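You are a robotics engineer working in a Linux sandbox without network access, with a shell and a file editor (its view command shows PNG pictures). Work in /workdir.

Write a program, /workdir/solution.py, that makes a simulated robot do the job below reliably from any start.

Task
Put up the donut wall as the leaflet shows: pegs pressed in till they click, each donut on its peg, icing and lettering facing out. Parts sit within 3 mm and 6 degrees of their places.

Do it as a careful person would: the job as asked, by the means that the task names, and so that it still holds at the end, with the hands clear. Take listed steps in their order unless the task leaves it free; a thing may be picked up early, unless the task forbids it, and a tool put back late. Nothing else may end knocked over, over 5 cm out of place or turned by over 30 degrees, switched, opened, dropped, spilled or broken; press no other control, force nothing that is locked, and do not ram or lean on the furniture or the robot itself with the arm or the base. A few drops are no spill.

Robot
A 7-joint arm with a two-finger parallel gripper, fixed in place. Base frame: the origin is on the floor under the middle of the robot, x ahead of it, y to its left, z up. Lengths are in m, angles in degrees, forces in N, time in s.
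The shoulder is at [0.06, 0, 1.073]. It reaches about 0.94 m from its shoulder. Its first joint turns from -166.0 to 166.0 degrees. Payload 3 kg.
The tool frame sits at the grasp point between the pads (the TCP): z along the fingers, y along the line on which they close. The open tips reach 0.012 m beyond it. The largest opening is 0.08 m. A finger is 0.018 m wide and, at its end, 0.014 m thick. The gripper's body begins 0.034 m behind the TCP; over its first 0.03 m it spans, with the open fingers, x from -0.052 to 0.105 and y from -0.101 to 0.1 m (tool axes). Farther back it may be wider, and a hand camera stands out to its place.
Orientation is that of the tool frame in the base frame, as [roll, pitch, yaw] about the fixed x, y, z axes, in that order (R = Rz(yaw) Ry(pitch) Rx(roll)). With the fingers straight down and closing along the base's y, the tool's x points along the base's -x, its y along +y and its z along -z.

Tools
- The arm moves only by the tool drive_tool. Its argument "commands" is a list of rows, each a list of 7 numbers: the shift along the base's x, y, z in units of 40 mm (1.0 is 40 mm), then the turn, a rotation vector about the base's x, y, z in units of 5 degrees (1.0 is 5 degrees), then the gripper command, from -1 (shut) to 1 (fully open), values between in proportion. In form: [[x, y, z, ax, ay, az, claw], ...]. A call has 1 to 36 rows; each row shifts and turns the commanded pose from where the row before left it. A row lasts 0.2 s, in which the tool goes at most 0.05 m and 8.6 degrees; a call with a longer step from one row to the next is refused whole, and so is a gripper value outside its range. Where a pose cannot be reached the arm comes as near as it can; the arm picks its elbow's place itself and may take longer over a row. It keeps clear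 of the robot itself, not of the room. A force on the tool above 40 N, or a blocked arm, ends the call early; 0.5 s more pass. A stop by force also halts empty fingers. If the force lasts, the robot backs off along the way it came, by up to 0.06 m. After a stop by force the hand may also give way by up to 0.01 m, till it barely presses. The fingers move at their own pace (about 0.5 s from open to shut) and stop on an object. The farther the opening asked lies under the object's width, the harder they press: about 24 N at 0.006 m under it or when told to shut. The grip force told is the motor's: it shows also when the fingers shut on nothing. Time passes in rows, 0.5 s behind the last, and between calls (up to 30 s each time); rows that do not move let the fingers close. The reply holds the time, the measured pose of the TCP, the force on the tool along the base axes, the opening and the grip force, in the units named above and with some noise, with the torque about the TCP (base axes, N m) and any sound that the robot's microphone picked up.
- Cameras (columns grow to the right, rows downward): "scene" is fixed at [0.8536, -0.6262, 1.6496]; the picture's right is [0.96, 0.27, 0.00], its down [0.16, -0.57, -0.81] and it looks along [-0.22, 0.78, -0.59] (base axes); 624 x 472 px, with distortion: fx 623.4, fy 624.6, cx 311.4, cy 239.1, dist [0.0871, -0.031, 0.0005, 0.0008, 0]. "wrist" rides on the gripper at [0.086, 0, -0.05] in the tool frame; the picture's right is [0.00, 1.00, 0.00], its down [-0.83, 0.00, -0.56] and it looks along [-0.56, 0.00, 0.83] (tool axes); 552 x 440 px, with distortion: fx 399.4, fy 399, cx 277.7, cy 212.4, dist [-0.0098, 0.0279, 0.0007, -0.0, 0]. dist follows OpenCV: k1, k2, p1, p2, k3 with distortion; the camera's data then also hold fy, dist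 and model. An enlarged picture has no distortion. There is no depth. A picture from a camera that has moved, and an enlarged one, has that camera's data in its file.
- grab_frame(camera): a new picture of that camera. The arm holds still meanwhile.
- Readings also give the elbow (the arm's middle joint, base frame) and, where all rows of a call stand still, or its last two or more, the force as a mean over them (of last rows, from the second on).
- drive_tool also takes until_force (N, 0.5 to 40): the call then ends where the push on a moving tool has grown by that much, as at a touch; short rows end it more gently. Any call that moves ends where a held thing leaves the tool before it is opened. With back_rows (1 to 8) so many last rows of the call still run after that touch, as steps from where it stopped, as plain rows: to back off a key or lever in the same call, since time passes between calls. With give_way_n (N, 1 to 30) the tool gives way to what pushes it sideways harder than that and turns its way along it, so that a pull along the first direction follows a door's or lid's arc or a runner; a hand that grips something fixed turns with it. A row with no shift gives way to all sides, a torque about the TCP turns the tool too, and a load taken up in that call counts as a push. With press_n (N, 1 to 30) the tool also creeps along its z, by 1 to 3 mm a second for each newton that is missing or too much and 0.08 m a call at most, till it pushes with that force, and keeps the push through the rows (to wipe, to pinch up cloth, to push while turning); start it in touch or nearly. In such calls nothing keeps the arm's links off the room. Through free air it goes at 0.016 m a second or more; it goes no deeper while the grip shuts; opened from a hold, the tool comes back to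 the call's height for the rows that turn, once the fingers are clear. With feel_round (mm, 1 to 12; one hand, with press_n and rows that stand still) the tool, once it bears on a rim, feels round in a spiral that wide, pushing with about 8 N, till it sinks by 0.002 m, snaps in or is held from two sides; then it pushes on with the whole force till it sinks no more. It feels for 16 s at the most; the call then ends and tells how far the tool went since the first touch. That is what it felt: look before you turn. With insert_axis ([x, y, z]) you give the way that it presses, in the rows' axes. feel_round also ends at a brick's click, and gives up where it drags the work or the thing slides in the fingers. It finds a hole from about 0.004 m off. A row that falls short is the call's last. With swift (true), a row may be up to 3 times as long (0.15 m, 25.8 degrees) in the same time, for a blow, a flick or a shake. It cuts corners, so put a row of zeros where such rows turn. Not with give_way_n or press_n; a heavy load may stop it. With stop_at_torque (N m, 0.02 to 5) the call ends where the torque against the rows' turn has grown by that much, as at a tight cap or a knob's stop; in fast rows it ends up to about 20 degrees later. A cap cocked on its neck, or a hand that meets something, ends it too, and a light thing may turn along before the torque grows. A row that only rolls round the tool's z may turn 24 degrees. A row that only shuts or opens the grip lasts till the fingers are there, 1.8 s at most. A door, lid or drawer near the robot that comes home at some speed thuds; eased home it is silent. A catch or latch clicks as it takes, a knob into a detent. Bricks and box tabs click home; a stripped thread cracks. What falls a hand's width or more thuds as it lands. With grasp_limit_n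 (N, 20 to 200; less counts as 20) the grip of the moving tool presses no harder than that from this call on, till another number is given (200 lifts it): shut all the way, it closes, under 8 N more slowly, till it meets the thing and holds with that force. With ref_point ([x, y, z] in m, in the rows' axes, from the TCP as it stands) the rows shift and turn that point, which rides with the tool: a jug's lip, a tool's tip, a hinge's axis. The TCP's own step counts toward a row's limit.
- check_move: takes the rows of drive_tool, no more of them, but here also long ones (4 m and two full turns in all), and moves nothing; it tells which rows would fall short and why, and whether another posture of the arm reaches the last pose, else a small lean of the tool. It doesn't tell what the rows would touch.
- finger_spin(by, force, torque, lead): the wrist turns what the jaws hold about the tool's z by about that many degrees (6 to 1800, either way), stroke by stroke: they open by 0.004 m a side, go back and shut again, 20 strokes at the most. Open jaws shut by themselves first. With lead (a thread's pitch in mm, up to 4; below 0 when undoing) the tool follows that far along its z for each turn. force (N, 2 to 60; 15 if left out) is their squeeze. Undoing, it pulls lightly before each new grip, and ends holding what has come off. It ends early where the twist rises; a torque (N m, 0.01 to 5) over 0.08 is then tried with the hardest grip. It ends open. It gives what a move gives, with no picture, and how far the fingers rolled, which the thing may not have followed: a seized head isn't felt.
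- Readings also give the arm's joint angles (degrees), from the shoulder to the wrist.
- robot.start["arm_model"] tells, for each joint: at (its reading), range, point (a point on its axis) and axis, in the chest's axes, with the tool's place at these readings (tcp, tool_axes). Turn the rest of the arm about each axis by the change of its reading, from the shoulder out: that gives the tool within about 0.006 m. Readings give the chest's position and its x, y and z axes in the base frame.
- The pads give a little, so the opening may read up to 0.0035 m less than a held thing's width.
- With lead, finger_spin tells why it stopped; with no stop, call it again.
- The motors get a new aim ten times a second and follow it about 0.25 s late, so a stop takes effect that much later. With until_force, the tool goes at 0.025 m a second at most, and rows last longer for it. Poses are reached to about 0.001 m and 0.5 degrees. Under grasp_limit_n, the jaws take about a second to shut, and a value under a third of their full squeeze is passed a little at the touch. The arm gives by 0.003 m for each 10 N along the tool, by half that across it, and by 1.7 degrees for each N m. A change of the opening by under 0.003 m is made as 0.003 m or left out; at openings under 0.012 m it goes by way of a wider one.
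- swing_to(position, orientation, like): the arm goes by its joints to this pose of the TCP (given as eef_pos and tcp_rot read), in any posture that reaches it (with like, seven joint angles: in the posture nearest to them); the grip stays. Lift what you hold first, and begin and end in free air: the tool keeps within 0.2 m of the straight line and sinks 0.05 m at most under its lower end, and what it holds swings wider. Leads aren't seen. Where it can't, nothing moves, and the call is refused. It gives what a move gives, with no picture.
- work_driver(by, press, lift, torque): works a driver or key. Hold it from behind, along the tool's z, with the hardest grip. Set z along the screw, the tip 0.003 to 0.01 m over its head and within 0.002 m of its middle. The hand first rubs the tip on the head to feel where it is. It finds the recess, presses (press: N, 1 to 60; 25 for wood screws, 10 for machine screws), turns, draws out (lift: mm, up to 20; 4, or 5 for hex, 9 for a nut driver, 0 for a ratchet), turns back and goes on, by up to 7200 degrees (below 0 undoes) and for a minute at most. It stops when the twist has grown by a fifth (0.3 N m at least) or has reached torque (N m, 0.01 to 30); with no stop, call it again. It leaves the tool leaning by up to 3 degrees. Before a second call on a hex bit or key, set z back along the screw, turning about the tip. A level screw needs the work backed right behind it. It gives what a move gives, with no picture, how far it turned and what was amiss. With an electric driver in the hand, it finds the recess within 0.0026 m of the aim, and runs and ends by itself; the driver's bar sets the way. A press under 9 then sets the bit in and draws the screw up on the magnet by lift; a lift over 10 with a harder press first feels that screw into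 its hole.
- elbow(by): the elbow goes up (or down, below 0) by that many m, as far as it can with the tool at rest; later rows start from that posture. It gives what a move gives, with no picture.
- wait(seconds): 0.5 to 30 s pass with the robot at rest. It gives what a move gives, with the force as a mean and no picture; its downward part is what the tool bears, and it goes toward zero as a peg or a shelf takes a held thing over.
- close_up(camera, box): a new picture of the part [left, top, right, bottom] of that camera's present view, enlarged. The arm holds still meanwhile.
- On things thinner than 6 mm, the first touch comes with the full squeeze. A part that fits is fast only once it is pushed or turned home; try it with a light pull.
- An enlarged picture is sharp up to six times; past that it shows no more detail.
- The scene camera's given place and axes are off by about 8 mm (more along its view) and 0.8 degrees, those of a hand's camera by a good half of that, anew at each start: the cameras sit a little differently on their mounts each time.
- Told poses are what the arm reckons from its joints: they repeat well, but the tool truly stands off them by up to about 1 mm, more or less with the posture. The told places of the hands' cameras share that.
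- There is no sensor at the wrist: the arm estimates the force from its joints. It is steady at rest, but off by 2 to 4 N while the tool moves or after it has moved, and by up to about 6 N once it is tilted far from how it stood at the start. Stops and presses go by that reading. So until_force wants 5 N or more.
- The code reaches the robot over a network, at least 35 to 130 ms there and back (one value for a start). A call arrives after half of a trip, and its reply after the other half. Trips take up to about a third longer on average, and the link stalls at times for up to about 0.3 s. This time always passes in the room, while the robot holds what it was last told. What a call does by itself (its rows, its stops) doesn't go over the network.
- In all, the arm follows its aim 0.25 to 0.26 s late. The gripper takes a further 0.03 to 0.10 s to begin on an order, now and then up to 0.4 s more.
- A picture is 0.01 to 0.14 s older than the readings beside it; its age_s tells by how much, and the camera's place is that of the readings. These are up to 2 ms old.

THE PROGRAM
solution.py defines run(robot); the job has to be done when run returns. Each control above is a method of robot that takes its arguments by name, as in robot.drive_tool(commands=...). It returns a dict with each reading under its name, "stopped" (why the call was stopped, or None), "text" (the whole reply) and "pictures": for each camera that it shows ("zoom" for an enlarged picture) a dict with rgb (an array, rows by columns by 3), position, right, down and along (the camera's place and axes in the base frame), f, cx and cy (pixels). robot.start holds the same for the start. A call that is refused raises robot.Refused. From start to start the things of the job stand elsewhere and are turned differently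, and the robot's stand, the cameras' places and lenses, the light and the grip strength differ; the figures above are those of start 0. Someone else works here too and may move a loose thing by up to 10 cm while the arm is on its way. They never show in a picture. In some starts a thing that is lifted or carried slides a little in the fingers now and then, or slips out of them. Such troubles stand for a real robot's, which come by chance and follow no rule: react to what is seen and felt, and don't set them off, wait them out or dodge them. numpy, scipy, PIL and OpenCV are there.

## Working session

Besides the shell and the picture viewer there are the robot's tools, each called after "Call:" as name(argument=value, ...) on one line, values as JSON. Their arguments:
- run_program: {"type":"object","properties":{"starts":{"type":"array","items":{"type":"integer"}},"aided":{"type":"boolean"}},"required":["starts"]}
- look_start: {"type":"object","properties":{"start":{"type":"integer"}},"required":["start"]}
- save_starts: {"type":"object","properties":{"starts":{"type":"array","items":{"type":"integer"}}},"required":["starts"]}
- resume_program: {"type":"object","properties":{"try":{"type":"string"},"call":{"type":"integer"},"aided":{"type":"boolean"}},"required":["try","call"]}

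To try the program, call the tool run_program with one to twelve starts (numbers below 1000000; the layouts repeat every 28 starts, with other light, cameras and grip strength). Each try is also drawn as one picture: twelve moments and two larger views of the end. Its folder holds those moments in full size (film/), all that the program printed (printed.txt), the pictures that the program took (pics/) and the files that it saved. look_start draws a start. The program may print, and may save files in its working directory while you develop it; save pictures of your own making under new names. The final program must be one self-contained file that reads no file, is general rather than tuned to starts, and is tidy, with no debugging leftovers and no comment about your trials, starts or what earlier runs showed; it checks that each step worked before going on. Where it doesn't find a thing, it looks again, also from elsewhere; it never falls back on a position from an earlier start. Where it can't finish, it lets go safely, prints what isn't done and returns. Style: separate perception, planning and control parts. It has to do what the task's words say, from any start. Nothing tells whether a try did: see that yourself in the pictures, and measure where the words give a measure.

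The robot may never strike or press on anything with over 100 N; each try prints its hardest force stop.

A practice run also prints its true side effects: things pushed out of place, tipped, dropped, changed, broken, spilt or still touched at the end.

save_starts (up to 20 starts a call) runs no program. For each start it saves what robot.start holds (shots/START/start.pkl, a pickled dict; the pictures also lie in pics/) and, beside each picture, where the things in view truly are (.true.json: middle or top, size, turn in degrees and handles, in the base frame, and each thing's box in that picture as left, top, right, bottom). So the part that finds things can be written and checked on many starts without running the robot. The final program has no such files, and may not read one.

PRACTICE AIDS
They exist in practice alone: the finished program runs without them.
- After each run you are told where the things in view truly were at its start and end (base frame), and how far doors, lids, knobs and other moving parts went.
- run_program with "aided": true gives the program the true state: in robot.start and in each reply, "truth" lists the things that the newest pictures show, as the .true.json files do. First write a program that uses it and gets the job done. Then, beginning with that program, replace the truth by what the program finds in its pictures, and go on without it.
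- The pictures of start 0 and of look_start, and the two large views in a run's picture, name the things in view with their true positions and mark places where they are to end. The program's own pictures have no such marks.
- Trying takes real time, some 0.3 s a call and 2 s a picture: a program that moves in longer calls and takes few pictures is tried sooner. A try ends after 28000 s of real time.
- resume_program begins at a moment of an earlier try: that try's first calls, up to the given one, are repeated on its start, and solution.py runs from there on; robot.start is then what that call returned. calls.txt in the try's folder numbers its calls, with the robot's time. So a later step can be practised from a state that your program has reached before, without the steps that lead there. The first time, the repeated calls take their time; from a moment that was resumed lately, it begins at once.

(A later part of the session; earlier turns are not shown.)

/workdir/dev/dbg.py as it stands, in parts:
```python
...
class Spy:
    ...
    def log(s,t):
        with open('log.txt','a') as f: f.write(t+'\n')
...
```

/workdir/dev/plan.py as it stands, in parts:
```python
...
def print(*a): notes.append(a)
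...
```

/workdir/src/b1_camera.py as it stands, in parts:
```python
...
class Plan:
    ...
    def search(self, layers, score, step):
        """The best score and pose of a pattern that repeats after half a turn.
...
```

```bash
cd /workdir && cat > dev/notes.py <<'E'
import sys,re
pat=sys.argv[1]
for r in sys.argv[2:]:
    print('==',r); n=0; seen={}
    for l in open(r+'/log.txt'):
        m=re.match(r'(\d+) (\w+)',l)
        if m: n=m.group(1)
        if l.startswith('##'):
            t=l[3:].strip().replace('np.float64','')
            key=re.sub(r'(\.\d\d)\d*',r'\1',t) if t.startswith('LIES') else t[:17] if t.startswith('located') else t
            seen[key]=seen.get(key,0)+1
            if t.startswith('LIES') and (seen[key]>1 or t.endswith('tilt 0') and 'ring' in t): continue
            if 'slipped' not in t and 'laid out' not in t and seen[key]>2: continue
            m2=re.match(r'lies there (\S+) (\S+) (\S+)',t)
            if m2 and float(m2.group(2))<0.004 and float(m2.group(1))>0.5 and float(m2.group(3))>0.35: continue
            if m2: seen['lt']=seen.get('lt',0)+1
            if m2 and seen['lt']>4: continue
            if re.search(pat,l): print(' ',n,t[:150])
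        elif m and (re.search('thud|REFUSED|blocked|crack',l) or ('stopped' in l and not re.search('it sank|as much as was|snap|felt',l) and not ('left the tool' in l and re.search(r'op 0.0(4[6-9]|5[01])',l) and not re.search(r' g 0\.[0-4]',l)))):
            print(' ',re.sub(r' q \[.*?\]','',l.strip())[:170])
E
python dev/notes.py 'INJECT|LIES|: |FAIL|located|lies there|lay out' runs/024_start{47,29,32,36,37} | cut -c1-170
```

```text
== runs/024_start47
  73 located [0.3031 0.4511 0.7433] [((0.84), (0.41))]
  80 INJECT [-0.147  0.098  0.188] 0
  80 put_up_sign: it slipped out of the fingers
  86 LIES donut sign [-0.148  0.102  0.021] tilt 0
  93 located [0.3639 0.426  0.7996] [((0.31), (0.01))]
  104 located [0.381  0.4357 0.7393] [((0.76), (0.35))]
  133 INJECT [-0.103  0.211  0.124] 0
  133 press_peg: it slipped out of the fingers
  139 LIES donut peg [-0.097  0.233  0.022] tilt 90
  202 INJECT [-0.084  0.06   0.151] 0
  202 press_peg: it slipped out of the fingers
  208 LIES donut peg [-0.26  -0.01   0.006] tilt 90
  271 located [0.3753 0.2597 0.7459] [((0.94), (0.39)), ((0.63), (0.41))]
  274 lies there 0.84 0.0045 0.43
  307 located [0.333  0.5485 0.7615] [((0.83), (0.48)), ((0.56), (0.46))]
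  310 lies there 0.81 0.0104 0.52
  310 press_peg: the peg is not where it was
  322 located [0.3328 0.5479 0.7625] [((0.83), (0.47)), ((0.62), (0.45))]
  324 lies there 0.78 0.0107 0.53
  324 press_peg: the peg is not where it was
  337 located [0.3329 0.5482 0.7623] [((0.84), (0.47)), ((0.57), (0.46))]
  339 lies there 0.79 0.0119 0.52
  351 located [0.333  0.5485 0.7616] [((0.84), (0.48)), ((0.6), (0.47))]
  365 located [0.3329 0.5483 0.7614] [((0.82), (0.48)), ((0.6), (0.46))]
  393 located [0.3328 0.5487 0.7618] [((0.89), (0.49)), ((0.61), (0.46))]
  460 INJECT [-0.206  0.062  0.146] 0
  465 hang_donut: it slipped out of the fingers
  564 INJECT [-0.112  0.067  0.117] 0
  573 hang_donut: the donut has slid too far in the fingers
  593 located [0.3683 0.4762 0.7498] [((0.89), (0.73))]
  595 lay out 8.331443159395253 [ 0.4067  0.      0.9135 -0.0073] [-0.9272  0.      0.3746  0.0562]
  624 hang_donut: the donut had to be laid out first
  631 lay out 1.0 [ 0.     0.    -1.     0.002] [0.    0.    1.    0.016]
  652 hang_donut: the donut had to be laid out first
  673 INJECT [-0.119  0.06   0.102] 0
  680 hang_donut: the donut has slid too far in the fingers
  698 located [0.4313 0.3405 0.7492] [((0.88), (0.73))]
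  700 lay out 8.235068594144048 [ 0.4067  0.      0.9135 -0.0073] [-0.9272  0.      0.3746  0.0562]
  723 hang_donut: the donut had to be laid out first
  731 lay out 1.0 [ 0.     0.    -1.     0.002] [0.    0.    1.    0.016]
  756 hang_donut: the donut had to be laid out first
  773 INJECT [-0.233  0.154  0.075] 0
  778 hang_donut: it slipped out of the fingers
== runs/024_start29
  56 drive_tool  t 88 p [0.4485, 0.3825, 0.8212] F [0.8, -0.2, 1.5] op 0.0000 g 24.8 stopped in row 6: the held thing left the tool; the commanded pose is
  56 put_up_sign: it slipped out of the fingers
  58 LIES donut sign [-0.183  0.073  0.021] tilt 0
  58 LIES white ring d [ 0.038 -0.283  0.016] tilt 14
  58 LIES brown ring d [-0.082 -0.209  0.016] tilt 17
  65 located [0.4462 0.3804 0.7386] [((0.95), (0.68))]
  75 INJECT [-0.023  0.125  0.293] 0
  75 put_up_sign: it slipped out of the fingers
  81 LIES donut sign [-0.063  0.24   0.01 ] tilt 90
  88 located [0.4775 0.3941 0.8179] [((0.48), (-0.49))]
  97 located [0.4033 0.5644 0.7481] [((0.91), (0.89))]
  116 put_up_sign: the sign had to be set down anew first
  124 located [0.4309 0.3317 0.8035] [((0.99), (0.74))]
  157 press_peg: the hole is out of reach
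  173 press_peg: the hole is out of reach
  282 INJECT [-0.111  0.192  0.131] 0
  282 press_peg: it slipped out of the fingers
  288 LIES donut peg [-0.108  0.167  0.022] tilt 90
  367 INJECT [-0.157  0.06   0.164] 0
  367 press_peg: it slipped out of the fingers
  373 LIES donut peg [-0.142  0.074  0.006] tilt 90
  402 press_peg: the peg is not where it was
  414 located [0.4194 0.5136 0.7605] [((0.86), (0.56)), ((0.67), (0.63))]
  425 located [0.4731 0.4272 0.7441] [((0.79), (0.58)), ((0.66), (0.57))]
  427 lies there 0.86 0.0093 0.58
  427 press_peg: the peg is not where it was
  439 located [0.4195 0.5129 0.761 ] [((0.82), (0.56)), ((0.63), (0.61))]
  450 located [0.4727 0.4268 0.7452] [((0.83), (0.56)), ((0.66), (0.56))]
  452 lies there 0.83 0.0084 0.54
  464 located [0.4193 0.5131 0.7611] [((0.86), (0.57)), ((0.66), (0.62))]
  475 located [0.4729 0.4267 0.7449] [((0.83), (0.56)), ((0.63), (0.56))]
  477 lies there 0.83 0.0074 0.6
  489 located [0.4192 0.5134 0.7605] [((0.84), (0.56)), ((0.63), (0.63))]
  502 located [0.4728 0.4263 0.7454] [((0.83), (0.55)), ((0.66), (0.57))]
  504 lies there 0.78 0.0101 0.51
  516 located [0.4197 0.5127 0.7612] [((0.89), (0.55)), ((0.67), (0.62))]
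  527 located [0.4732 0.4271 0.7443] [((0.82), (0.57)), ((0.64), (0.57))]
  541 located [0.4196 0.5134 0.7604] [((0.87), (0.56)), ((0.67), (0.64))]
  554 located [0.4733 0.4269 0.7441] [((0.81), (0.58)), ((0.63), (0.56))]
  568 located [0.4194 0.5129 0.761 ] [((0.9), (0.56)), ((0.63), (0.62))]
  579 located [0.473  0.4267 0.7444] [((0.85), (0.56)), ((0.64), (0.58))]
  638 INJECT [-0.119 -0.042  0.21 ] 0
  643 hang_donut: it slipped out of the fingers
  645 LIES white ring d [-0.086 -0.142  0.027] tilt 90
  671 INJECT [-0.109 -0.122  0.168] 0
  676 hang_donut: it slipped out of the fingers
  678 LIES white ring d [-0.074 -0.147  0.026] tilt 70
  706 INJECT [-0.105 -0.08   0.152] 0
  713 hang_donut: the donut has slid too far in the fingers
  732 located [0.6027 0.2824 0.7486] [((0.82), (0.74))]
  736 lay out 7.75963596913911 [ 0.4067  0.      0.9135 -0.0073] [-0.9272  0.      0.3746  0.0562]
  761 hang_donut: the donut had to be laid out first
  778 INJECT [-0.204  0.007  0.092] 0
  783 hang_donut: it slipped out of the fingers
  785 LIES white ring d [-0.073 -0.148  0.026] tilt 69
== runs/024_start32
  30 drive_tool {'grasp_limit_n': 200} t 44 p [0.2477, 0.6512, 0.9424] F [2.6, 1.7, 2.8] op 0.0119 g 30.9 stopped in row 1: the force on the tool passed its limit at 40 N
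  59 INJECT [0.042 0.188 0.242] 0
  59 put_up_sign: it slipped out of the fingers
  65 LIES donut sign [0.061 0.258 0.01 ] tilt 90
  74 located [0.4649 0.6893 0.7508] [((0.99), (0.88))]
  93 put_up_sign: the sign had to be set down anew first
  101 located [0.4029 0.3626 0.8052] [((0.99), (0.72))]
  136 INJECT [-0.1    0.1    0.128] 0
  136 press_peg: it slipped out of the fingers
  142 LIES donut peg [-0.151 -0.028  0.006] tilt 90
  175 drive_tool  t 278 p [0.3123, 0.4988, 0.8102] F [-0.6, -1.4, 3.4] op 0.0000 g 22.2 stopped in row 6: the held thing left the tool; the commanded pose is
  175 press_peg: it slipped out of the fingers
  277 located [0.544  0.3243 0.7444] [((0.53), (0.48)), ((0.8), (0.5))]
  281 lies there 0.69 0.0063 0.58
  281 press_peg: the peg is not where it was
  296 located [0.5438 0.3242 0.7448] [((0.53), (0.49)), ((0.82), (0.51))]
  301 lies there 0.72 0.0077 0.57
  301 press_peg: the peg is not where it was
  317 located [0.5441 0.3245 0.744 ] [((0.53), (0.5)), ((0.82), (0.52))]
  321 lies there 0.74 0.0069 0.56
  336 located [0.5437 0.3239 0.7459] [((0.57), (0.47)), ((0.82), (0.5))]
  339 lies there 0.78 0.0083 0.55
  354 located [0.5442 0.3249 0.7442] [((0.56), (0.49)), ((0.84), (0.51))]
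  373 located [0.544  0.3247 0.7439] [((0.52), (0.49)), ((0.8), (0.51))]
  437 INJECT [-0.209  0.015  0.086] 0
  442 hang_donut: it slipped out of the fingers
  444 LIES donut peg [-0.138 -0.031  0.006] tilt 90
  457 drive_tool {'grasp_limit_n': 20} t 680 p [0.8499, 0.1255, 0.7614] F [2.0, 1.7, 1.8] op 0.0500 g 0.0 stopped in row 1: the held thing left the tool; the commanded po
  464 INJECT [-0.099 -0.145  0.17 ] 0
  469 hang_donut: it slipped out of the fingers
  496 INJECT [-0.119  0.023  0.144] 0
  501 hang_donut: it slipped out of the fingers
  503 LIES brown ring d [-0.154  0.008  0.01 ] tilt 180
  503 LIES donut peg [-0.113 -0.04   0.006] tilt 90
  561 INJECT [-0.171 -0.031  0.129] 0
  566 hang_donut: it slipped out of the fingers
  648 lay out 1.45 [-0.2079  0.     -0.9781  0.0049] [0.2588 0.     0.9659 0.0167]
  671 hang_donut: the donut had to be laid out first
  716 located [0.509  0.3647 0.7494] [((0.83), (0.8))]
  718 lay out 7.966398749754682 [ 0.4067  0.      0.9135 -0.0073] [-0.9272  0.      0.3746  0.0562]
  744 hang_donut: the donut had to be laid out first
== runs/024_start36
  62 INJECT [0.001 0.038 0.29 ] 0
  62 put_up_sign: it slipped out of the fingers
  68 LIES donut sign [0.229 0.028 0.01 ] tilt 90
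  68 LIES white ring d [-0.229 -0.267  0.015] tilt 12
  75 located [0.7327 0.4306 0.8174] [((0.51), (-0.55))]
  81 located [0.8522 0.1472 0.7488] [((0.95), (0.85))]
  88 located [0.5049 0.3702 0.8087] [((0.49), (-0.56))]
  98 located [0.8541 0.1535 0.7648] [((0.75), (0.85))]
  101 put_up_sign: the sign is out of reach
  109 located [0.8496 0.1459 0.7563] [((0.57), (0.59))]
  118 located [0.4912 0.3906 0.8146] [((0.48), (-0.5))]
  128 located [0.8541 0.1532 0.7647] [((0.75), (0.86))]
  131 put_up_sign: the sign is out of reach
  139 located [0.8525 0.1471 0.7481] [((0.96), (0.68))]
  153 located [0.6153 0.1727 0.7908] [((0.77), (0.02))]
  160 located [0.4868 0.3993 0.8112] [((0.52), (-0.56))]
  170 located [0.8543 0.1534 0.7648] [((0.75), (0.86))]
  181 located [0.8526 0.147  0.7481] [((0.97), (0.69))]
  190 located [0.4832 0.3921 0.8134] [((0.46), (-0.56))]
  200 located [0.8537 0.1532 0.7645] [((0.75), (0.86))]
  212 located [0.8526 0.1471 0.7481] [((0.97), (0.68))]
  228 located [0.6147 0.1876 0.7943] [((0.95), (0.02))]
  234 located [0.4909 0.3894 0.8128] [((0.39), (-0.54))]
  244 located [0.6077 0.2301 0.7723] [((0.73), (0.0))]
  250 located [0.5232 0.4303 0.8204] [((0.55), (-0.68))]
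  262 located [0.8529 0.1466 0.7474] [((0.94), (0.82))]
  270 located [0.8528 0.1468 0.748 ] [((0.96), (0.75))]
  278 located [0.479  0.3992 0.8093] [((0.49), (-0.57))]
  299 located [0.8514 0.1473 0.7522] [((0.48), (0.66))]
  312 located [0.8543 0.1533 0.7646] [((0.74), (0.86))]
  323 located [0.8528 0.1469 0.7478] [((0.98), (0.69))]
  331 located [0.4871 0.3984 0.8103] [((0.44), (-0.54))]
  361 INJECT [-0.119  0.028  0.108] 0
  361 press_peg: it slipped out of the fingers
  367 LIES donut peg [-0.1    0.02   0.006] tilt 90
  412 INJECT [-0.127  0.215  0.125] 0
  412 press_peg: it slipped out of the fingers
  418 LIES donut peg [-0.131  0.241  0.022] tilt 90
  495 located [0.4973 0.365  0.7593] [((0.84), (0.52)), ((0.63), (0.49))]
  514 located [0.5397 0.1537 0.7464] [((0.8), (0.36)), ((0.7), (0.33))]
  518 lies there 0.89 0.0102 0.44
  518 press_peg: the peg is not where it was
  530 located [0.4977 0.3655 0.7588] [((0.85), (0.53)), ((0.64), (0.51))]
  549 located [0.5397 0.1537 0.746 ] [((0.77), (0.35)), ((0.65), (0.35))]
  570 press_peg: no peg was found within reach
  582 located [0.4975 0.3653 0.7593] [((0.87), (0.52)), ((0.67), (0.5))]
  601 located [0.54   0.1535 0.7454] [((0.71), (0.36)), ((0.66), (0.35))]
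  605 lies there 0.84 0.0071 0.43
  605 press_peg: the peg is not where it was
  617 located [0.4973 0.365  0.7596] [((0.89), (0.51)), ((0.61), (0.49))]
  635 located [0.5395 0.1539 0.7459] [((0.79), (0.36)), ((0.68), (0.37))]
  639 lies there 0.82 0.009 0.43
  651 located [0.4975 0.3651 0.7591] [((0.86), (0.53)), ((0.62), (0.5))]
  670 located [0.5399 0.1536 0.7458] [((0.7), (0.36)), ((0.6), (0.36))]
  675 lies there 0.8 0.0087 0.41
  687 located [0.4976 0.3653 0.7588] [((0.89), (0.52)), ((0.67), (0.5))]
  762 press_peg: no peg was found within reach
  774 located [0.4978 0.3649 0.7588] [((0.86), (0.53)), ((0.66), (0.51))]
  792 located [0.54   0.1535 0.7455] [((0.76), (0.36)), ((0.67), (0.34))]
  809 located [0.4972 0.365  0.7596] [((0.87), (0.52)), ((0.67), (0.49))]
  828 located [0.5399 0.1538 0.7462] [((0.76), (0.34)), ((0.58), (0.32))]
  861 located [0.4977 0.365  0.759 ] [((0.85), (0.53)), ((0.64), (0.51))]
  906 INJECT [-0.239 -0.085  0.1  ] 0
  911 hang_donut: it slipped out of the fingers
  940 INJECT [-0.106 -0.024  0.147] 0
  945 hang_donut: it slipped out of the fingers
  1013 INJECT [-0.161 -0.173  0.113] 0
  1018 hang_donut: it slipped out of the fingers
  1020 LIES white ring d [-0.167 -0.173  0.027] tilt 95
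  1043 INJECT [-0.187 -0.095  0.086] 0
  1048 hang_donut: it slipped out of the fingers
  1066 drive_tool {'grasp_limit_n': 20} t 1539 p [0.4334, 0.0282, 0.756] F [1.4, 1.1, 2.0] op 0.0581 g 0.0 stopped in row 1: the force on the tool passed its limit at 40 
  1140 located [0.4848 0.1406 0.7475] [((0.6), (0.79))]
  1143 lay out 8.014355547141374 [ 0.4067  0.      0.9135 -0.0073] [-0.9272  0.      0.3746  0.0562]
  1169 hang_donut: the donut had to be laid out first
  1253 LIES white ring d [-0.167 -0.177  0.026] tilt 90
  1253 LIES donut peg [-0.094  0.034  0.006] tilt 90
== runs/024_start37
  100 put_up_board: the board did not go into the slot
  137 located [0.2418 0.5828 0.7401] [((0.8), (0.39))]
  164 press_peg: the hole is out of reach
  181 press_peg: the hole is out of reach
  288 INJECT [-0.135  0.097  0.125] 0
  288 press_peg: it slipped out of the fingers
  307 INJECT [-0.185 -0.134  0.104] 0
  307 press_peg: it slipped out of the fingers
  313 LIES donut peg [-0.154 -0.144  0.006] tilt 90
  415 located [0.5395 0.3081 0.7454] [((0.89), (0.45)), ((0.6), (0.44))]
  420 lies there 0.91 0.0116 0.34
  420 press_peg: the peg is not where it was
  432 located [0.5395 0.3079 0.7458] [((0.89), (0.42)), ((0.59), (0.42))]
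  437 lies there 0.88 0.0128 0.33
  437 press_peg: the peg is not where it was
  449 located [0.5396 0.3081 0.7453] [((0.83), (0.43)), ((0.57), (0.42))]
  454 lies there 0.9 0.0129 0.34
  466 located [0.5398 0.308  0.7458] [((0.89), (0.45)), ((0.56), (0.44))]
  471 lies there 0.84 0.0119 0.34
  483 located [0.5397 0.308  0.7455] [((0.87), (0.43)), ((0.66), (0.43))]
  500 located [0.5392 0.3076 0.7455] [((0.85), (0.43)), ((0.64), (0.42))]
  517 located [0.5396 0.3079 0.7456] [((0.89), (0.44)), ((0.63), (0.44))]
  564 INJECT [-0.231  0.02   0.129] 0
  569 hang_donut: it slipped out of the fingers
  571 LIES brown ring d [-0.164  0.073  0.01 ] tilt 180
  593 INJECT [-0.151 -0.303  0.09 ] 0
  598 hang_donut: it slipped out of the fingers
  600 LIES pink ring do [-0.16  -0.397  0.016] tilt 17
  652 hang_donut: it slipped out of the fingers
  673 swing_to  t 1018 p [0.518, 0.2613, 0.9645] F [1.7, -1.8, -2.6] op 0.0507 g 2.2  ['heard: thud']
  673 INJECT [-0.21  -0.117  0.22 ] 0
  678 hang_donut: it slipped out of the fingers
  680 LIES white ring d [-0.223 -0.124  0.01 ] tilt 180
  680 LIES donut peg [-0.139 -0.169  0.006] tilt 90
  695 located [0.3903 0.4674 0.7504] [((0.95), (0.8))]
  697 lay out 8.01622118053638 [ 0.4067  0.      0.9135 -0.0073] [-0.9272  0.      0.3746  0.0562]
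  724 hang_donut: the donut had to be laid out first
  738 located [0.4872 0.2855 0.7492] [((0.89), (0.74))]
  740 lay out 14.280905543405671 [-0.5878  0.      0.809  -0.0065] [0.9272 0.     0.3746 0.0968]
  763 hang_donut: the donut had to be laid out first
  820 INJECT [-0.176 -0.102  0.077] 0
  825 hang_donut: it slipped out of the fingers
```

```bash
cd /workdir && cat src/b1_camera.py | sed -n 55,330p
```

```text
    return [Box.between(np.eye(4), (-x, side * opening / 2, back), (x, side * (opening / 2 + y), front))
            for side in (-1, 1) for x, y, back, front in steps]


def board_boxes(board):
    return [Box.on(board, BOARD), Box.on(board @ shift(0, 0, BOARD[2]), TAB)]


def peg_box(peg):
    return Box.between(peg, (-PEG_RADIUS, -PEG_RADIUS, -PEG_TENON), (PEG_RADIUS, PEG_RADIUS, PEG_BODY))


def donut_boxes(donut):
    """Three boxes that together are about the donut's size."""
    return [Box(donut @ turn(Z, angle), (2 * DONUT_RADIUS, 1.15 * DONUT_RADIUS, DONUT_HEIGHT)) for angle in (0, 60, 120)]


class Picture:
    """A picture of the hand's camera.

    `mount` is how the camera truly sits off its told place, and `gain` undoes its colour cast.
    """

    def __init__(self, shot, mount, gain, opening):
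        self.raw = np.asarray(shot["rgb"], np.float32)
        self.rgb = self.raw * np.float32(gain)
        self.size = np.array(self.raw.shape[1::-1])
        u, _, v = np.linalg.svd(np.c_[shot["right"], shot["down"], shot["along"]])
        self.told = pose(u @ v, shot["position"])
        self.tool = self.told @ inverse(CAMERA)
        self.mount, self.opening = mount, opening
        self.focal = np.array([shot["f"], shot.get("fy", shot["f"])])
        self.centre = np.array([shot["cx"], shot["cy"]])
        self.lens = np.asarray(shot.get("dist", np.zeros(5)), float)
        self.screens = [box.moved(self.tool).grown(0.0015) for box in finger_boxes(opening)]

    @property
    def frame(self):
        return self.told @ self.mount

    @property
    def eye(self):
        return place(self.frame)

    def behind(self, boxes, margin=0.002):
        """The same picture, in which these boxes count as hiding the view too."""
        other = copy.copy(self)
        other.screens = self.screens + [box.grown(margin) for box in boxes]
        return other

    def _distort(self, flat):
        k1, k2, p1, p2, k3 = self.lens
        x, y = flat[..., 0], flat[..., 1]
        r2 = np.minimum(x * x + y * y, 2.0)
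        gain = 1 + r2 * (k1 + r2 * (k2 + r2 * k3))
        return np.stack([x * gain + 2 * p1 * x * y + p2 * (r2 + 2 * x * x),
                         y * gain + 2 * p2 * x * y + p1 * (r2 + 2 * y * y)], -1)

    def project(self, points, remount=np.eye(4)):
        seen = carry(inverse(self.frame @ remount), points)
        flat = np.clip(seen[..., :2] / np.maximum(seen[..., 2:], 1e-4), -5, 5)
        return self._distort(flat) * self.focal + self.centre

    def rays(self, pixels):
        flat = target = (np.asarray(pixels, float) - self.centre) / self.focal
        for _ in range(4):
            flat = flat + target - self._distort(flat)
        return unit(np.concatenate([flat, np.ones_like(flat[..., :1])], -1)) @ self.frame[:3, :3].T

    def at_height(self, pixels, z):
        rays = self.rays(pixels)
        return self.eye + rays * (z - self.eye[2]) / np.minimum(rays[..., 2:], -1e-3)

    def shows(self, points, rim=3):
        pixels = self.project(points)
        shown = ((pixels > rim) & (pixels < self.size - 1 - rim)).all(-1)
        for box in self.screens:
            shown &= ~box.hides(self.eye, points)
        return shown

    def looks_down_on(self, points):
        return unit(self.eye - points)[..., 2] > 0.53

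    def sample(self, pixels, image=None):
        pixels = np.asarray(pixels, np.float32)
        grid = pixels.reshape(pixels.shape[0], -1, 2)
        values = cv2.remap(self.rgb if image is None else image, grid, None, cv2.INTER_LINEAR,
                           borderMode=cv2.BORDER_REPLICATE)
        return values.reshape(pixels.shape[:-1] + values.shape[2:])

    def tones_at(self, points):
        """Brightness and the two hues at those of the points that the picture shows."""
        points = np.reshape(points, (-1, 3))
        return tones(self.sample(self.project(points), cv2.GaussianBlur(self.rgb, (0, 0), 0.7))[self.shows(points)])

    def scale(self, point):
        """Pixels to the metre at this point."""
        return self.focal[0] / max(carry(inverse(self.frame), point)[2], 0.02)


class Plan:
    """A picture redrawn on the xy plane of a pose: rows run along its x, columns along its y."""

    def __init__(self, picture, frame, radius, cell):
        self.frame, self.cell, self.middle = frame, cell, int(radius / cell)
        ticks = np.arange(-self.middle, self.middle + 1) * cell
        points = carry(frame, np.stack(np.meshgrid(ticks, ticks, [0.0], indexing="ij"), -1)[:, :, 0])
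        pixels, blur = picture.project(points), max(0.4 * cell * picture.scale(place(frame)), 0.6)
        self.light, self.warm, self.gold = tones(picture.sample(pixels, cv2.GaussianBlur(picture.rgb, (0, 0), blur)))
        self.glare = picture.sample(pixels, picture.raw).max(-1) > 250
        self.points, self.shown = points, picture.shows(points)

    def search(self, layers, score, step):
        """The best score and pose of a pattern that repeats after half a turn.

        `score` gets a function mean(layer, x, y) over the ranges x and y of the pattern; the last
        layer is the share that the picture shows.
        """
        stack = np.dstack([layer * self.shown for layer in layers] + [self.shown]).astype(np.float32)
        size, pad, best = stack.shape[0], int(0.2 / self.cell), (-np.inf, None)
        for angle in np.arange(0, 180, step):
            spin = cv2.getRotationMatrix2D((self.middle, self.middle), -angle, 1)
            sums = cv2.integral(np.pad(cv2.warpAffine(stack, spin, (size, size)), ((pad, pad), (pad, pad), (0, 0))),
                                sdepth=cv2.CV_32F).transpose(2, 0, 1).copy()

            def mean(layer, x, y):
                r0, c0 = (int(round(pad + 0.5 + low / self.cell)) for low in (min(x), min(y)))
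                r1, c1 = (int(round(pad + 0.5 + high / self.cell)) for high in (max(x), max(y)))
                corner = [sums[layer, r:r + size, c:c + size] for r in (r0, r1) for c in (c0, c1)]
                return (corner[0] - corner[1] - corner[2] + corner[3]) / ((r1 - r0) * (c1 - c0))

            scores = score(mean)
            row, column = np.unravel_index(np.argmax(scores), scores.shape)
            if scores[row, column] > best[0]:
                offset = shift((row - self.middle) * self.cell, (column - self.middle) * self.cell, 0)
                best = scores[row, column], self.frame @ turn(Z, angle) @ offset
        return best


def edge(start, end, inward, tint=None, spacing=0.006):
    """Sample points of a straight edge. Inward of it lies more of the colour `tint`; None: any change."""
    start, end = np.asarray(start, float), np.asarray(end, float)
    count = max(2, int(np.linalg.norm(end - start) / spacing))
    points = start + np.outer((np.arange(count) + 1) / (count + 1), end - start)
    return curve(points, end - start, inward, tint)


def curve(points, tangents, inward, tint=None):
    parts = [points, unit(np.asarray(tangents, float)), inward, np.zeros(3) if tint is None else tint]
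    return np.stack(np.broadcast_arrays(*parts), 1)


def part_outline(outline, frame, eye):
    """The edge samples of a part that has this pose in the thing."""
    samples = outline(carry(inverse(frame), eye))
    samples[:, :3] = samples[:, :3] @ frame[:3, :3].T
    samples[:, 0] += place(frame)
    return samples


def polygon(corners, tint=None, spacing=0.006):
    corners = np.asarray(corners, float)
    ends = np.roll(corners, -1, 0)
    return np.concatenate([edge(a, b, unit(corners.mean(0) - (a + b) / 2), tint, spacing)
                           for a, b in zip(corners, ends)])


def rectangle(size, z, x=0.0):
    return [(x + i * size[0] / 2, j * size[1] / 2, z) for i, j in ((-1, -1), (1, -1), (1, 1), (-1, 1))]


def grid(xs, ys, zs):
    return np.stack(np.meshgrid(xs, ys, zs, indexing="ij"), -1).reshape(-1, 3)


def box_outline(size, eye, tint, spacing=0.004):
    """The silhouette of a box that stands on the origin."""
    half, middle, edges = size / 2, Z * size[2] / 2, []
    for (i, j), a, b in itertools.product(itertools.permutations(range(3), 2), (-1, 1), (-1, 1)):
        if a * (eye - middle)[i] > half[i] and b * (eye - middle)[j] <= half[j]:
            first, second, third = np.eye(3)[[i, j, 3 - i - j]]
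            centre = middle + (a * first + b * second) * half
            edges.append(edge(centre - third * half, centre + third * half, -a * first - b * second, tint, spacing))
    return np.concatenate(edges)


def trace(picture, samples, frame, reach):
    """Finds each sample's edge within `reach` of where it should be.

    Gives the samples in view, where their edges lie in the picture, the normals and the contrast.
    """
    samples = samples[picture.shows(carry(frame, samples[:, 0]), rim=5)]
    if not len(samples):
        return np.zeros((0, 3)), np.zeros((0, 2)), np.zeros((0, 2)), np.zeros(0)
    points, tangents, inward, tint = samples.transpose(1, 0, 2)
    pixels = picture.project(carry(frame, points))
    along = unit(picture.project(carry(frame, points + 1e-4 * tangents)) - pixels)
    normal = along[:, ::-1] * (1, -1)
    normal *= np.sign(((picture.project(carry(frame, points + 1e-4 * inward)) - pixels) * normal).sum(1))[:, None]
    span = max(2.0, max(reach, 0.0012) * picture.scale(carry(frame, points.mean(0))))
    offsets = np.arange(-int(2 * span) - 6, int(2 * span) + 7) / 2
    grid = (pixels[:, None, None] + offsets[:, None, None] * normal[:, None, None]
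            + np.arange(-2, 3)[:, None] * along[:, None, None])
    profile = picture.sample(grid).mean(2)
    slope = 2 * ndimage.gaussian_filter1d(profile, 1.6, axis=1, order=1, mode="nearest")
    level = 6 + ndimage.gaussian_filter1d(profile, 8, axis=1, mode="nearest")
    slope = np.dstack([0.5 * slope.mean(-1), slope / level @ HUES.T])
    contrast = np.where(tint.any(1)[:, None], np.einsum("nkc,nc->nk", slope, tint), np.linalg.norm(slope, axis=2))
    peak = (contrast >= np.roll(contrast, 1, 1)) & (contrast >= np.roll(contrast, -1, 1)) & (np.abs(offsets) <= span)
    index = np.argmax(np.where(peak, contrast * np.exp(-0.7 * (offsets / span) ** 2), -1), 1).clip(1, len(offsets) - 2)
    rows = np.arange(len(index))
    before, top, after = (contrast[rows, index + k] for k in (-1, 0, 1))
    offset = offsets[index] + np.clip(0.25 * (after - before) / np.maximum(2 * top - before - after, 1e-6), -0.5, 0.5)
    return points, pixels + offset[:, None] * normal, normal, np.where(peak[rows, index], np.maximum(top, 0), 0)


def settle(residuals, step, slack, weight, spread, rounds=4):
    """Robust least squares in which each unknown is also drawn to zero according to its slack."""
    free = np.flatnonzero(slack)
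    for _ in range(rounds):
        misses = residuals(step)
        slopes = np.stack([(residuals(step + 1e-3 * slack * (np.arange(len(step)) == k)) - misses) / 1e-3
                           for k in free], 1)
        weighted = slopes.T * weight / (spread ** 2 + misses ** 2)
        step = step.copy()
        step[free] -= slack[free] * np.linalg.solve(weighted @ slopes + np.eye(len(free)),
                                                    weighted @ misses + step[free] / slack[free])
    return step


def fit(pictures, outline, guess, slack, reach=0.008, swell=0.0, mount_slack=np.zeros(6)):
    """Moves `guess` till the outline lies on the pictures' edges.

    `outline` gives the edge samples seen from an eye in the thing's frame. `slack` tells how far
    the pose may be off along and about its own axes, and `swell` by how many pixels blur may make
    the thing look larger or smaller. Returns the pose, the share of the outline that was found,
    and the change of the camera's mount.
    """
    slack, step, support = np.r_[slack, mount_slack, swell], np.zeros(13), 0.0
    mounts = [picture.mount for picture in pictures]
    for span in reach * np.array([1, 0.7, 0.45, 0.25, 0.12, 0.06]):
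        frame, marks = guess @ nudge(step[:6]), []
        for picture, mount in zip(pictures, mounts):
            picture.mount = mount @ nudge(step[6:12])
            marks.append(trace(picture, outline(carry(inverse(frame), picture.eye)), frame, span))
            picture.mount = mount

        def residuals(trial):
            moved, remount = guess @ nudge(trial[:6]), nudge(trial[6:12])
            return trial[12] + np.concatenate([((picture.project(carry(moved, points), remount) - found) * normal).sum(1)
                                               for picture, (points, found, normal, _) in zip(pictures, marks)])

        contrast = np.concatenate([mark[3] for mark in marks])
        if len(contrast) < 8:
            return guess, 0.0, np.eye(4)
        weight = contrast ** 2 / (contrast ** 2 + 2.0 ** 2)
        scale = pictures[0].scale(place(frame))
        step = settle(residuals, step, slack, weight, max(0.4, 0.2 * span * scale))
        support = np.mean((np.abs(residuals(step)) < max(1.0, 0.0006 * scale)) & (contrast > 1.0))
    return guess @ nudge(step[:6]), support, nudge(step[6:12])


def ground(picture, z):
    """The level pose at this height in the middle of the picture."""
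    return shift(picture.at_height(picture.centre, z))
```

```bash
cd /workdir && cat dev/near.py dev/seg.sh; python dev/near.py 4 0.8 024_41:248 024_35:355 024_29:427 024_32:281 024_37:420 024_53:216 024_35:84 024_36:80
```

```text
exec(open('/workdir/dev/lib.py').read())
# near.py ncols scale run:call ... shows first wrist (or scene with s suffix) picture at/after call
ims=[]; k=float(sys.argv[2])
for a in sys.argv[3:]:
    r,n=a.split(':'); kind='scene' if n.endswith('s') else 'wrist'; n=int(n.rstrip('s'))
    S=shots('runs/'+r.replace('_','_start')); j,i=[(j,i) for j,i in enumerate(S) if i['n']>=n and i['kind']==kind][0]
    ims.append(label(cv2.resize(raw(i['file'])['rgb'],None,fx=k,fy=k,interpolation=cv2.INTER_AREA),'%s #%d c%d %s'%(r,j,i['n'],i['tag'][-28:])))
save('dev/g.png',tile(ims,int(sys.argv[1])))
# seg.sh run from to : log lines between two call numbers
awk -v a=$2 -v b=$3 '{ if ($1+0>0) n=$1+0; if (n>=a && n<=b) print }' runs/$1/log.txt | sed -E 's/ q \[[^]]*\]//; s/drive_tool/dr/; s/; the commanded pose.*(\[|$)/ /; s/stopped in row/row/; s/hang_donut>|press_peg>|put_up_//' | cut -c1-${4:-170}
```

View /workdir/dev/g.png

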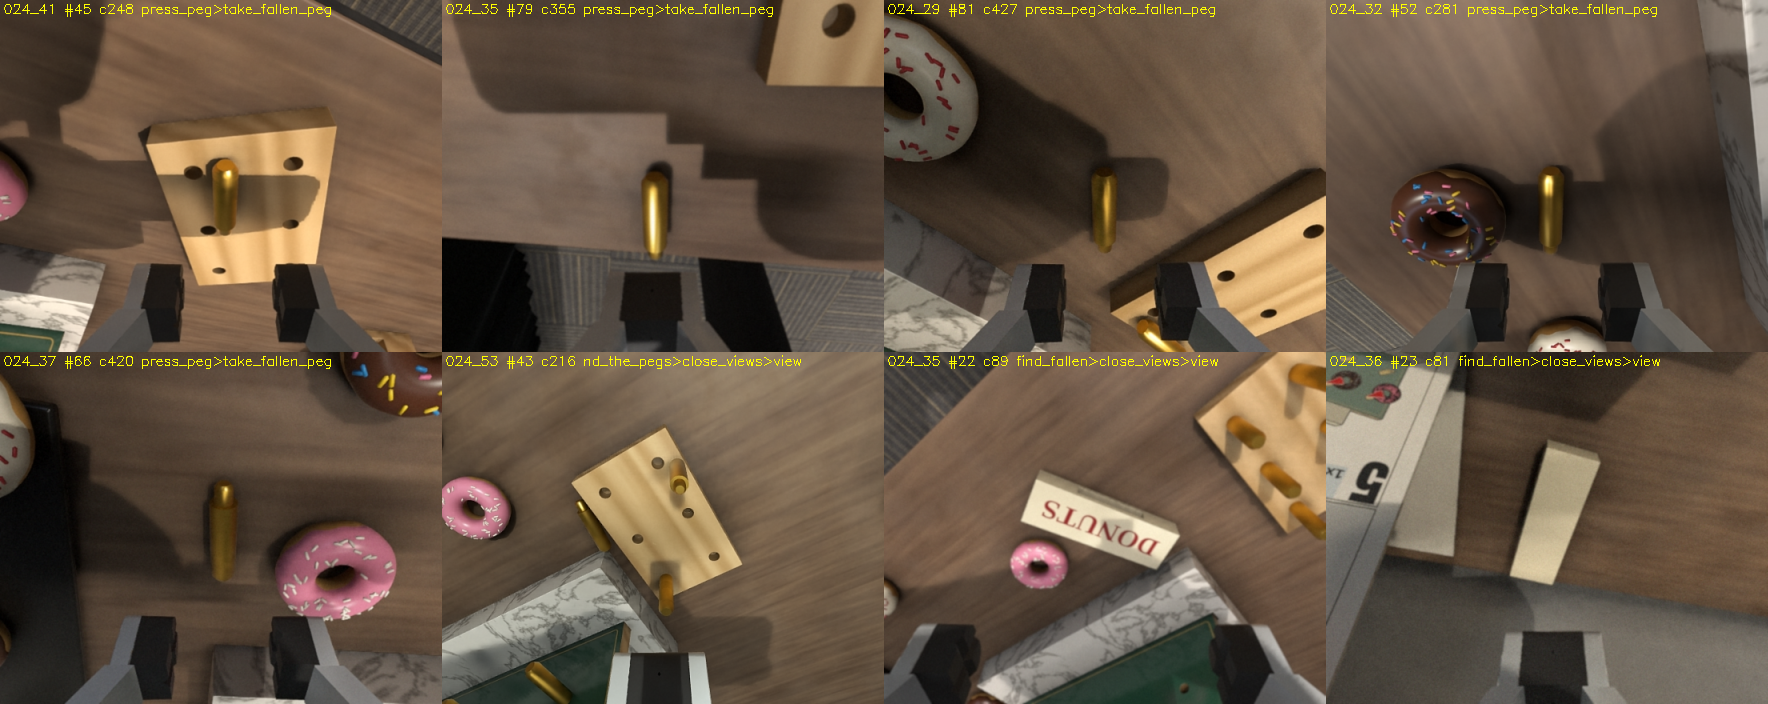

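```bash
cd /workdir && sh dev/seg.sh 024_start41 386 393 200; echo; sh dev/seg.sh 024_start32 24 33 200; echo; sh dev/seg.sh 024_start36 1056 1072 200; echo;  sh dev/seg.sh 024_start37 22 100 130 | grep -v "swing_to\|PIC" | head -50; echo; sh dev/seg.sh 024_start37 640 673 160
```

```text
386 PIC #98 find_a_donut>flat_donut>measure_donut>close_views>view
## measured brown [0.7763 0.3515 0.7497] 4.0 2 0.63
387 swing_to  t 532 p [0.8096, 0.3163, 0.8448] F [-0.6, -1.6, -0.3] op 0.0507 g 0.0  
388 swing_to  t 534 p [0.7797, 0.3385, 0.8146] F [0.6, -1.1, 0.8] op 0.0507 g 0.0  
389 PIC #99 take_donut
## lies there 0.61 0.003 0.54
390 dr  t 535 p [0.7783, 0.3442, 0.7847] F [0.9, -0.7, -1.3] op 0.0694 g 0.1  
391 dr {'until_force': 8} t 537 p [0.7811, 0.3514, 0.7672] F [-0.3, -1.3, 0.6] op 0.0694 g 0.0  
392 dr  t 538 p [0.7811, 0.3514, 0.7672] F [-0.1, -1.3, 0.6] op 0.0694 g 0.0  
## hang_donut: the arm did not get to where it was sent
393 swing_to  t 539 p [0.7803, 0.3371, 0.8295] F [0.7, -0.1, -1.0] op 0.0694 g 0.0  

24 PIC #9 board>see_board>view
## board seen [-136.   399.1    0. ] [ 0.   0.  87.2]
25 swing_to  t 38 p [0.2472, 0.6514, 1.0025] F [1.5, 1.8, 1.4] op 0.0800 g 0.2  
26 PIC #10 board>take_board
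27 dr  t 40 p [0.2473, 0.6514, 0.9723] F [0.9, 0.0, 1.1] op 0.0500 g 0.1  
28 dr {'until_force': 8} t 42 p [0.2478, 0.651, 0.942] F [1.8, 2.9, 2.4] op 0.0500 g 0.1  
29 dr  t 43 p [0.2478, 0.6511, 0.9421] F [1.9, 3.0, 2.4] op 0.0500 g 0.0  
30 dr {'grasp_limit_n': 200} t 44 p [0.2477, 0.6512, 0.9424] F [2.6, 1.7, 2.8] op 0.0119 g 30.9 row 1: the force on the tool passed its limit at 40 N (the  
31 dr  t 46 p [0.2471, 0.6519, 0.9925] F [-0.4, -1.3, -3.2] op 0.0119 g 30.3  
32 swing_to  t 48 p [0.4788, 0.5611, 1.0325] F [1.4, 0.3, -2.2] op 0.0119 g 30.9  
33 swing_to  t 49 p [0.6133, 0.4556, 1.0208] F [1.4, -1.3, -1.8] op 0.0119 g 30.8  

1056 PIC #325 find_a_donut>flat_donut>measure_donut>close_views>view
1057 swing_to  t 1527 p [0.4319, 0.0297, 0.8301] F [0.5, 1.6, 0.3] op 0.0499 g 0.1  
1058 PIC #326 find_a_donut>flat_donut>measure_donut>close_views>view
## measured white [0.4321 0.0293 0.7492] 2.0 2 0.89
1059 swing_to  t 1532 p [0.4323, 0.0292, 0.814] F [-0.2, 0.8, 0.5] op 0.0499 g 0.1  
1060 PIC #327 take_donut
## lies there 0.9 0.0008 0.7
1061 dr  t 1533 p [0.432, 0.0298, 0.7839] F [-0.4, 1.7, 0.2] op 0.0698 g 0.0  
1062 dr {'until_force': 8} t 1536 p [0.4329, 0.0298, 0.7558] F [0.1, 0.9, 3.1] op 0.0698 g 0.0 row 7: the force on the tool changed by as much as was aske 
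1063 dr  t 1536 p [0.4313, 0.0295, 0.7551] F [0.6, 3.5, 5.0] op 0.0698 g 0.0  
1064 dr  t 1537 p [0.4323, 0.029, 0.7539] F [4.4, 0.3, 4.0] op 0.0698 g 0.0  
1065 dr {'grasp_limit_n': 20} t 1538 p [0.4318, 0.0291, 0.7534] F [1.9, 3.3, 2.5] op 0.0577 g 0.0  
1066 dr {'grasp_limit_n': 20} t 1539 p [0.4334, 0.0282, 0.756] F [1.4, 1.1, 2.0] op 0.0581 g 0.0 row 1: the force on the tool passed its limit at 40 N (the  
1067 wait {'seconds': 0.5} t 1540 p [0.4343, 0.028, 0.7563] F [0.9, 0.5, 4.6] op 0.0581 g 0.0  
1068 wait {'seconds': 0.5} t 1541 p [0.4345, 0.0281, 0.756] F [2.7, 1.2, 1.9] op 0.0581 g 0.1  
1069 wait {'seconds': 0.5} t 1542 p [0.4343, 0.0282, 0.7561] F [2.0, 1.5, 1.9] op 0.0581 g 0.1  
1070 wait {'seconds': 0.5} t 1543 p [0.4345, 0.0281, 0.7561] F [3.0, -0.3, 2.9] op 0.0581 g 0.1  
## clasp 0.0581 [0.0, 0.1, 0.1, 0.1]
1071 dr {'grasp_limit_n': 20} t 1544 p [0.4345, 0.028, 0.7562] F [1.3, 0.3, 2.2] op 0.0581 g 0.1  
1072 dr {'grasp_limit_n': 20} t 1545 p [0.4344, 0.0285, 0.756] F [0.8, 1.2, 3.8] op 0.0499 g 2.3  

27 dr  t 44 p [0.5405, 0.717, 0.8011] F [2.4, -1.2, -1.2] op 0.0751 g 0.1  
28 dr {'until_force': 8} t 46 p [0.5486, 0.7338, 0.7767] F [1.5, -1.8, -1.0] op 0.0751 g 0.1  
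29 dr  t 47 p [0.5484, 0.7339, 0.7767] F [1.4, -1.8, -1.2] op 0.0751 g 0.1  
30 dr {'grasp_limit_n': 200} t 48 p [0.5488, 0.7344, 0.7775] F [1.1, 0.0, -0.9] op 0.0200 g 25.3  
31 dr  t 50 p [0.5484, 0.7342, 0.8271] F [2.5, -1.0, -2.9] op 0.0200 g 24.7  
35 dr  t 58 p [0.2635, 0.6136, 0.8018] F [2.3, 1.1, -2.0] op 0.0200 g 25.0  
36 dr {'until_force': 6} t 61 p [0.2635, 0.613, 0.7762] F [2.3, 0.3, 0.9] op 0.0200 g 24.9 row 6: the force on the tool changed by
37 dr {'grasp_limit_n': 200} t 62 p [0.2635, 0.6131, 0.7761] F [2.5, 0.6, 0.0] op 0.0422 g 0.1  
38 dr  t 64 p [0.2774, 0.6321, 0.8313] F [2.4, -0.1, -2.4] op 0.0422 g 0.0  
## board seen [-124.8  405.3    0. ] [ 0.   0.  91.6]
44 dr  t 72 p [0.1813, 0.7321, 0.968] F [1.7, -2.0, -0.9] op 0.0500 g 0.1  
45 dr {'until_force': 8} t 75 p [0.1812, 0.7323, 0.9381] F [0.8, -1.6, -1.6] op 0.0500 g 0.0  
46 dr  t 76 p [0.1811, 0.7323, 0.9381] F [0.8, -1.7, -1.6] op 0.0500 g 0.0  
47 dr {'grasp_limit_n': 200} t 77 p [0.181, 0.7324, 0.9382] F [0.7, -1.4, -1.0] op 0.0118 g 24.8  
48 dr  t 79 p [0.1815, 0.7323, 0.9875] F [2.8, 0.5, -5.8] op 0.0118 g 25.1  
52 dr  t 84 p [0.5442, 0.5261, 0.9863] F [0.2, 0.4, -5.5] op 0.0118 g 25.4  
53 dr {'until_force': 14} t 87 p [0.5445, 0.526, 0.9722] F [3.4, -1.7, 0.8] op 0.0118 g 25.3  
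54 dr {'until_force': 14} t 89 p [0.5502, 0.5328, 0.9695] F [1.2, -1.2, -2.1] op 0.0118 g 24.4  
55 dr {'until_force': 14} t 90 p [0.5541, 0.5366, 0.9692] F [2.3, -1.6, -2.1] op 0.0118 g 24.5  
56 dr {'until_force': 14} t 92 p [0.5548, 0.5371, 0.9642] F [-0.2, -2.0, -5.3] op 0.0118 g 25.0  
57 dr {'until_force': 14} t 95 p [0.5453, 0.5473, 0.9708] F [6.8, -6.8, 3.0] op 0.0118 g 25.0  
58 dr {'until_force': 14} t 97 p [0.5548, 0.5378, 0.962] F [1.9, -1.5, 9.1] op 0.0118 g 25.0  
59 dr {'until_force': 14} t 98 p [0.5548, 0.5378, 0.9619] F [-1.9, 1.2, 18.0] op 0.0118 g 24.7  
60 dr {'until_force': 8} t 100 p [0.5556, 0.5369, 0.9572] F [2.2, 0.3, -5.0] op 0.0118 g 25.2 row 4: the force on the tool changed
## board miss [ 1.1  1.7 19. ]
61 dr  t 103 p [0.5558, 0.5357, 1.007] F [2.9, -0.8, -5.5] op 0.0118 g 24.7  
65 dr  t 106 p [0.5483, 0.5223, 0.9867] F [1.7, -1.9, -5.3] op 0.0118 g 24.7  
66 dr {'until_force': 14} t 108 p [0.5477, 0.5223, 0.9696] F [0.5, 0.0, -3.9] op 0.0118 g 24.8  
67 dr {'until_force': 14} t 110 p [0.5539, 0.5286, 0.9691] F [0.8, -1.1, -4.5] op 0.0118 g 24.7  
68 dr {'until_force': 14} t 112 p [0.5584, 0.532, 0.9677] F [2.2, -1.3, -4.2] op 0.0118 g 24.5  
69 dr {'until_force': 14} t 113 p [0.5584, 0.5324, 0.9629] F [1.7, -1.0, -4.0] op 0.0118 g 25.0  
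70 dr {'until_force': 14} t 115 p [0.5703, 0.5204, 0.9633] F [-1.2, 1.1, -3.1] op 0.0118 g 25.0  
71 dr {'until_force': 14} t 118 p [0.5586, 0.5317, 0.9512] F [2.6, -1.5, -4.7] op 0.0118 g 25.4  
72 dr {'until_force': 14} t 119 p [0.5565, 0.5344, 0.9456] F [3.6, -2.9, -2.6] op 0.0118 g 25.3  
73 dr {'until_force': 8} t 121 p [0.5558, 0.5351, 0.9323] F [0.1, 0.4, 0.5] op 0.0118 g 25.4  
74 dr  t 123 p [0.5559, 0.5351, 0.9821] F [1.7, 0.9, -3.9] op 0.0118 g 25.1  
77 dr  t 125 p [0.5439, 0.5259, 0.9857] F [1.1, -0.6, -5.3] op 0.0118 g 24.8  
78 dr  t 126 p [0.544, 0.5272, 0.9868] F [2.2, -0.5, -6.1] op 0.0118 g 24.6  
79 dr  t 127 p [0.5441, 0.5271, 0.9869] F [2.1, -0.5, -6.2] op 0.0118 g 25.1  
80 dr {'until_force': 14} t 129 p [0.5436, 0.5273, 0.97] F [1.6, -0.8, -3.9] op 0.0118 g 25.5  
81 dr {'until_force': 14} t 131 p [0.5496, 0.5331, 0.9691] F [0.7, -2.3, -5.6] op 0.0118 g 25.6  
82 dr {'until_force': 14} t 133 p [0.5542, 0.5368, 0.9682] F [1.8, -0.5, -4.7] op 0.0118 g 25.1  
83 dr {'until_force': 14} t 134 p [0.5541, 0.5372, 0.9628] F [1.4, -0.3, -2.8] op 0.0118 g 24.8  
84 dr {'until_force': 14} t 136 p [0.5415, 0.5494, 0.9626] F [3.4, -3.2, -4.3] op 0.0118 g 24.8  
85 dr {'until_force': 14} t 139 p [0.5529, 0.5374, 0.9515] F [0.2, -0.4, -4.7] op 0.0118 g 25.0  
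86 dr {'until_force': 14} t 140 p [0.5554, 0.5353, 0.9454] F [-0.6, 1.5, -4.5] op 0.0118 g 25.0  
87 dr {'until_force': 8} t 142 p [0.5565, 0.5341, 0.9323] F [2.9, -2.9, 0.7] op 0.0118 g 25.1  
88 dr  t 144 p [0.5563, 0.5343, 0.9828] F [2.8, -0.4, -8.1] op 0.0118 g 24.4  
91 dr  t 146 p [0.5486, 0.5222, 0.9866] F [2.0, -1.0, -3.0] op 0.0118 g 25.0  
92 dr {'until_force': 14} t 148 p [0.5484, 0.5224, 0.9698] F [2.6, -0.8, -5.3] op 0.0118 g 25.1  

640 dr {'until_force': 8} t 974 p [0.4257, 0.3968, 0.7547] F [2.2, -1.4, -0.7] op 0.0696 g 0.0  
641 dr  t 975 p [0.4256, 0.3969, 0.7547] F [2.2, -1.2, -0.7] op 0.0696 g 0.1  
642 dr {'grasp_limit_n': 20} t 976 p [0.4256, 0.3969, 0.7547] F [2.3, -1.2, -0.8] op 0.0577 g 0.1  
643 dr {'grasp_limit_n': 20} t 977 p [0.4256, 0.3969, 0.7547] F [2.3, -1.0, -0.5] op 0.0503 g 2.7  
644 wait {'seconds': 0.5} t 978 p [0.4256, 0.3969, 0.7547] F [2.3, -1.3, -0.5] op 0.0503 g 2.8  
645 wait {'seconds': 0.5} t 980 p [0.4256, 0.3969, 0.7547] F [2.2, -1.2, -0.6] op 0.0503 g 3.5  
646 wait {'seconds': 0.5} t 981 p [0.4256, 0.3969, 0.7547] F [2.2, -1.3, -0.5] op 0.0503 g 3.1  
647 wait {'seconds': 0.5} t 982 p [0.4256, 0.3969, 0.7547] F [2.2, -1.2, -0.6] op 0.0503 g 3.0  
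## clasp 0.0503 [2.8, 3.5, 3.1, 3.0]
648 PIC #145 take_donut>clasp
649 dr  t 983 p [0.4257, 0.3967, 0.7569] F [1.7, -1.5, -2.4] op 0.0507 g 3.8 row 1: the held thing left the tool 
650 PIC #146 take_donut>move>toward>_drive>_note
## in hand 0.16
651 dr  t 984 p [0.4256, 0.3968, 0.7616] F [0.4, -1.1, -3.7] op 0.0500 g 1.9 row 2: the held thing left the tool 
652 PIC #147 take_donut>move>toward>_drive>_note
## in hand -0.38
## hang_donut: it slipped out of the fingers
653 wait {'seconds': 2} t 986 p [0.4256, 0.3969, 0.7618] F [0.5, -1.1, -3.7] op 0.0500 g 2.4  
654 PIC #148 
## LIES brown ring d [-0.164  0.073  0.01 ] tilt 180
## LIES white ring d [-0.189 -0.002  0.017] tilt 0
## LIES pink ring do [-0.14  -0.091  0.01 ] tilt 0
655 PIC #149 
656 swing_to  t 990 p [0.5805, 0.2075, 0.8393] F [1.1, -0.1, -2.3] op 0.0500 g 1.9  
657 PIC #150 find_a_donut>flat_donut>measure_donut>close_views>view
658 swing_to  t 994 p [0.5724, 0.2274, 0.8392] F [1.6, -0.3, -2.6] op 0.0500 g 2.0  
659 PIC #151 find_a_donut>flat_donut>measure_donut>close_views>view
## measured white [0.5856 0.2225 0.7576] 1.0 2 0.87
660 swing_to  t 998 p [0.5859, 0.2226, 0.8219] F [0.5, 0.3, -2.1] op 0.0500 g 1.8  
661 PIC #152 take_donut
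## lies there 0.81 0.0011 0.66
662 dr  t 1000 p [0.5858, 0.2222, 0.7914] F [1.8, 0.5, -1.8] op 0.0699 g 0.0  
663 dr {'until_force': 8} t 1002 p [0.5855, 0.2223, 0.7614] F [0.8, 0.0, -0.7] op 0.0699 g 0.0  
664 dr  t 1003 p [0.5855, 0.2224, 0.7616] F [0.8, 0.0, -0.7] op 0.0699 g 0.0  
665 dr {'grasp_limit_n': 20} t 1004 p [0.5855, 0.2224, 0.7616] F [0.8, 0.0, -0.7] op 0.0581 g 0.0  
666 dr {'grasp_limit_n': 20} t 1005 p [0.5855, 0.2224, 0.7617] F [0.9, 0.1, -0.5] op 0.0511 g 1.9  
667 wait {'seconds': 0.5} t 1006 p [0.5855, 0.2225, 0.7617] F [0.9, -0.1, -0.7] op 0.0511 g 1.4  
668 wait {'seconds': 0.5} t 1008 p [0.5855, 0.2225, 0.7617] F [0.7, 0.0, -0.4] op 0.0511 g 3.6  
669 wait {'seconds': 0.5} t 1009 p [0.5855, 0.2225, 0.7617] F [0.9, 0.1, -0.7] op 0.0511 g 2.3  
670 wait {'seconds': 0.5} t 1010 p [0.5855, 0.2224, 0.7616] F [0.8, 0.1, -0.5] op 0.0511 g 2.7  
## clasp 0.0511 [1.4, 3.6, 2.3, 2.7]
671 PIC #153 take_donut>clasp
672 dr  t 1012 p [0.5853, 0.2222, 0.8212] F [2.2, 1.6, -4.4] op 0.0507 g 1.5  
673 swing_to  t 1018 p [0.518, 0.2613, 0.9645] F [1.7, -1.8, -2.6] op 0.0507 g 2.2  ['heard: thud']
## INJECT [-0.21  -0.117  0.22 ] 0
```

```bash
cd /workdir && python dev/near.py 4 0.8 024_41:389 024_32:26 024_36:1060 024_37:26 024_37:34 024_37:654s 024_47:568 024_29:710
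```

```text
(no output)
```

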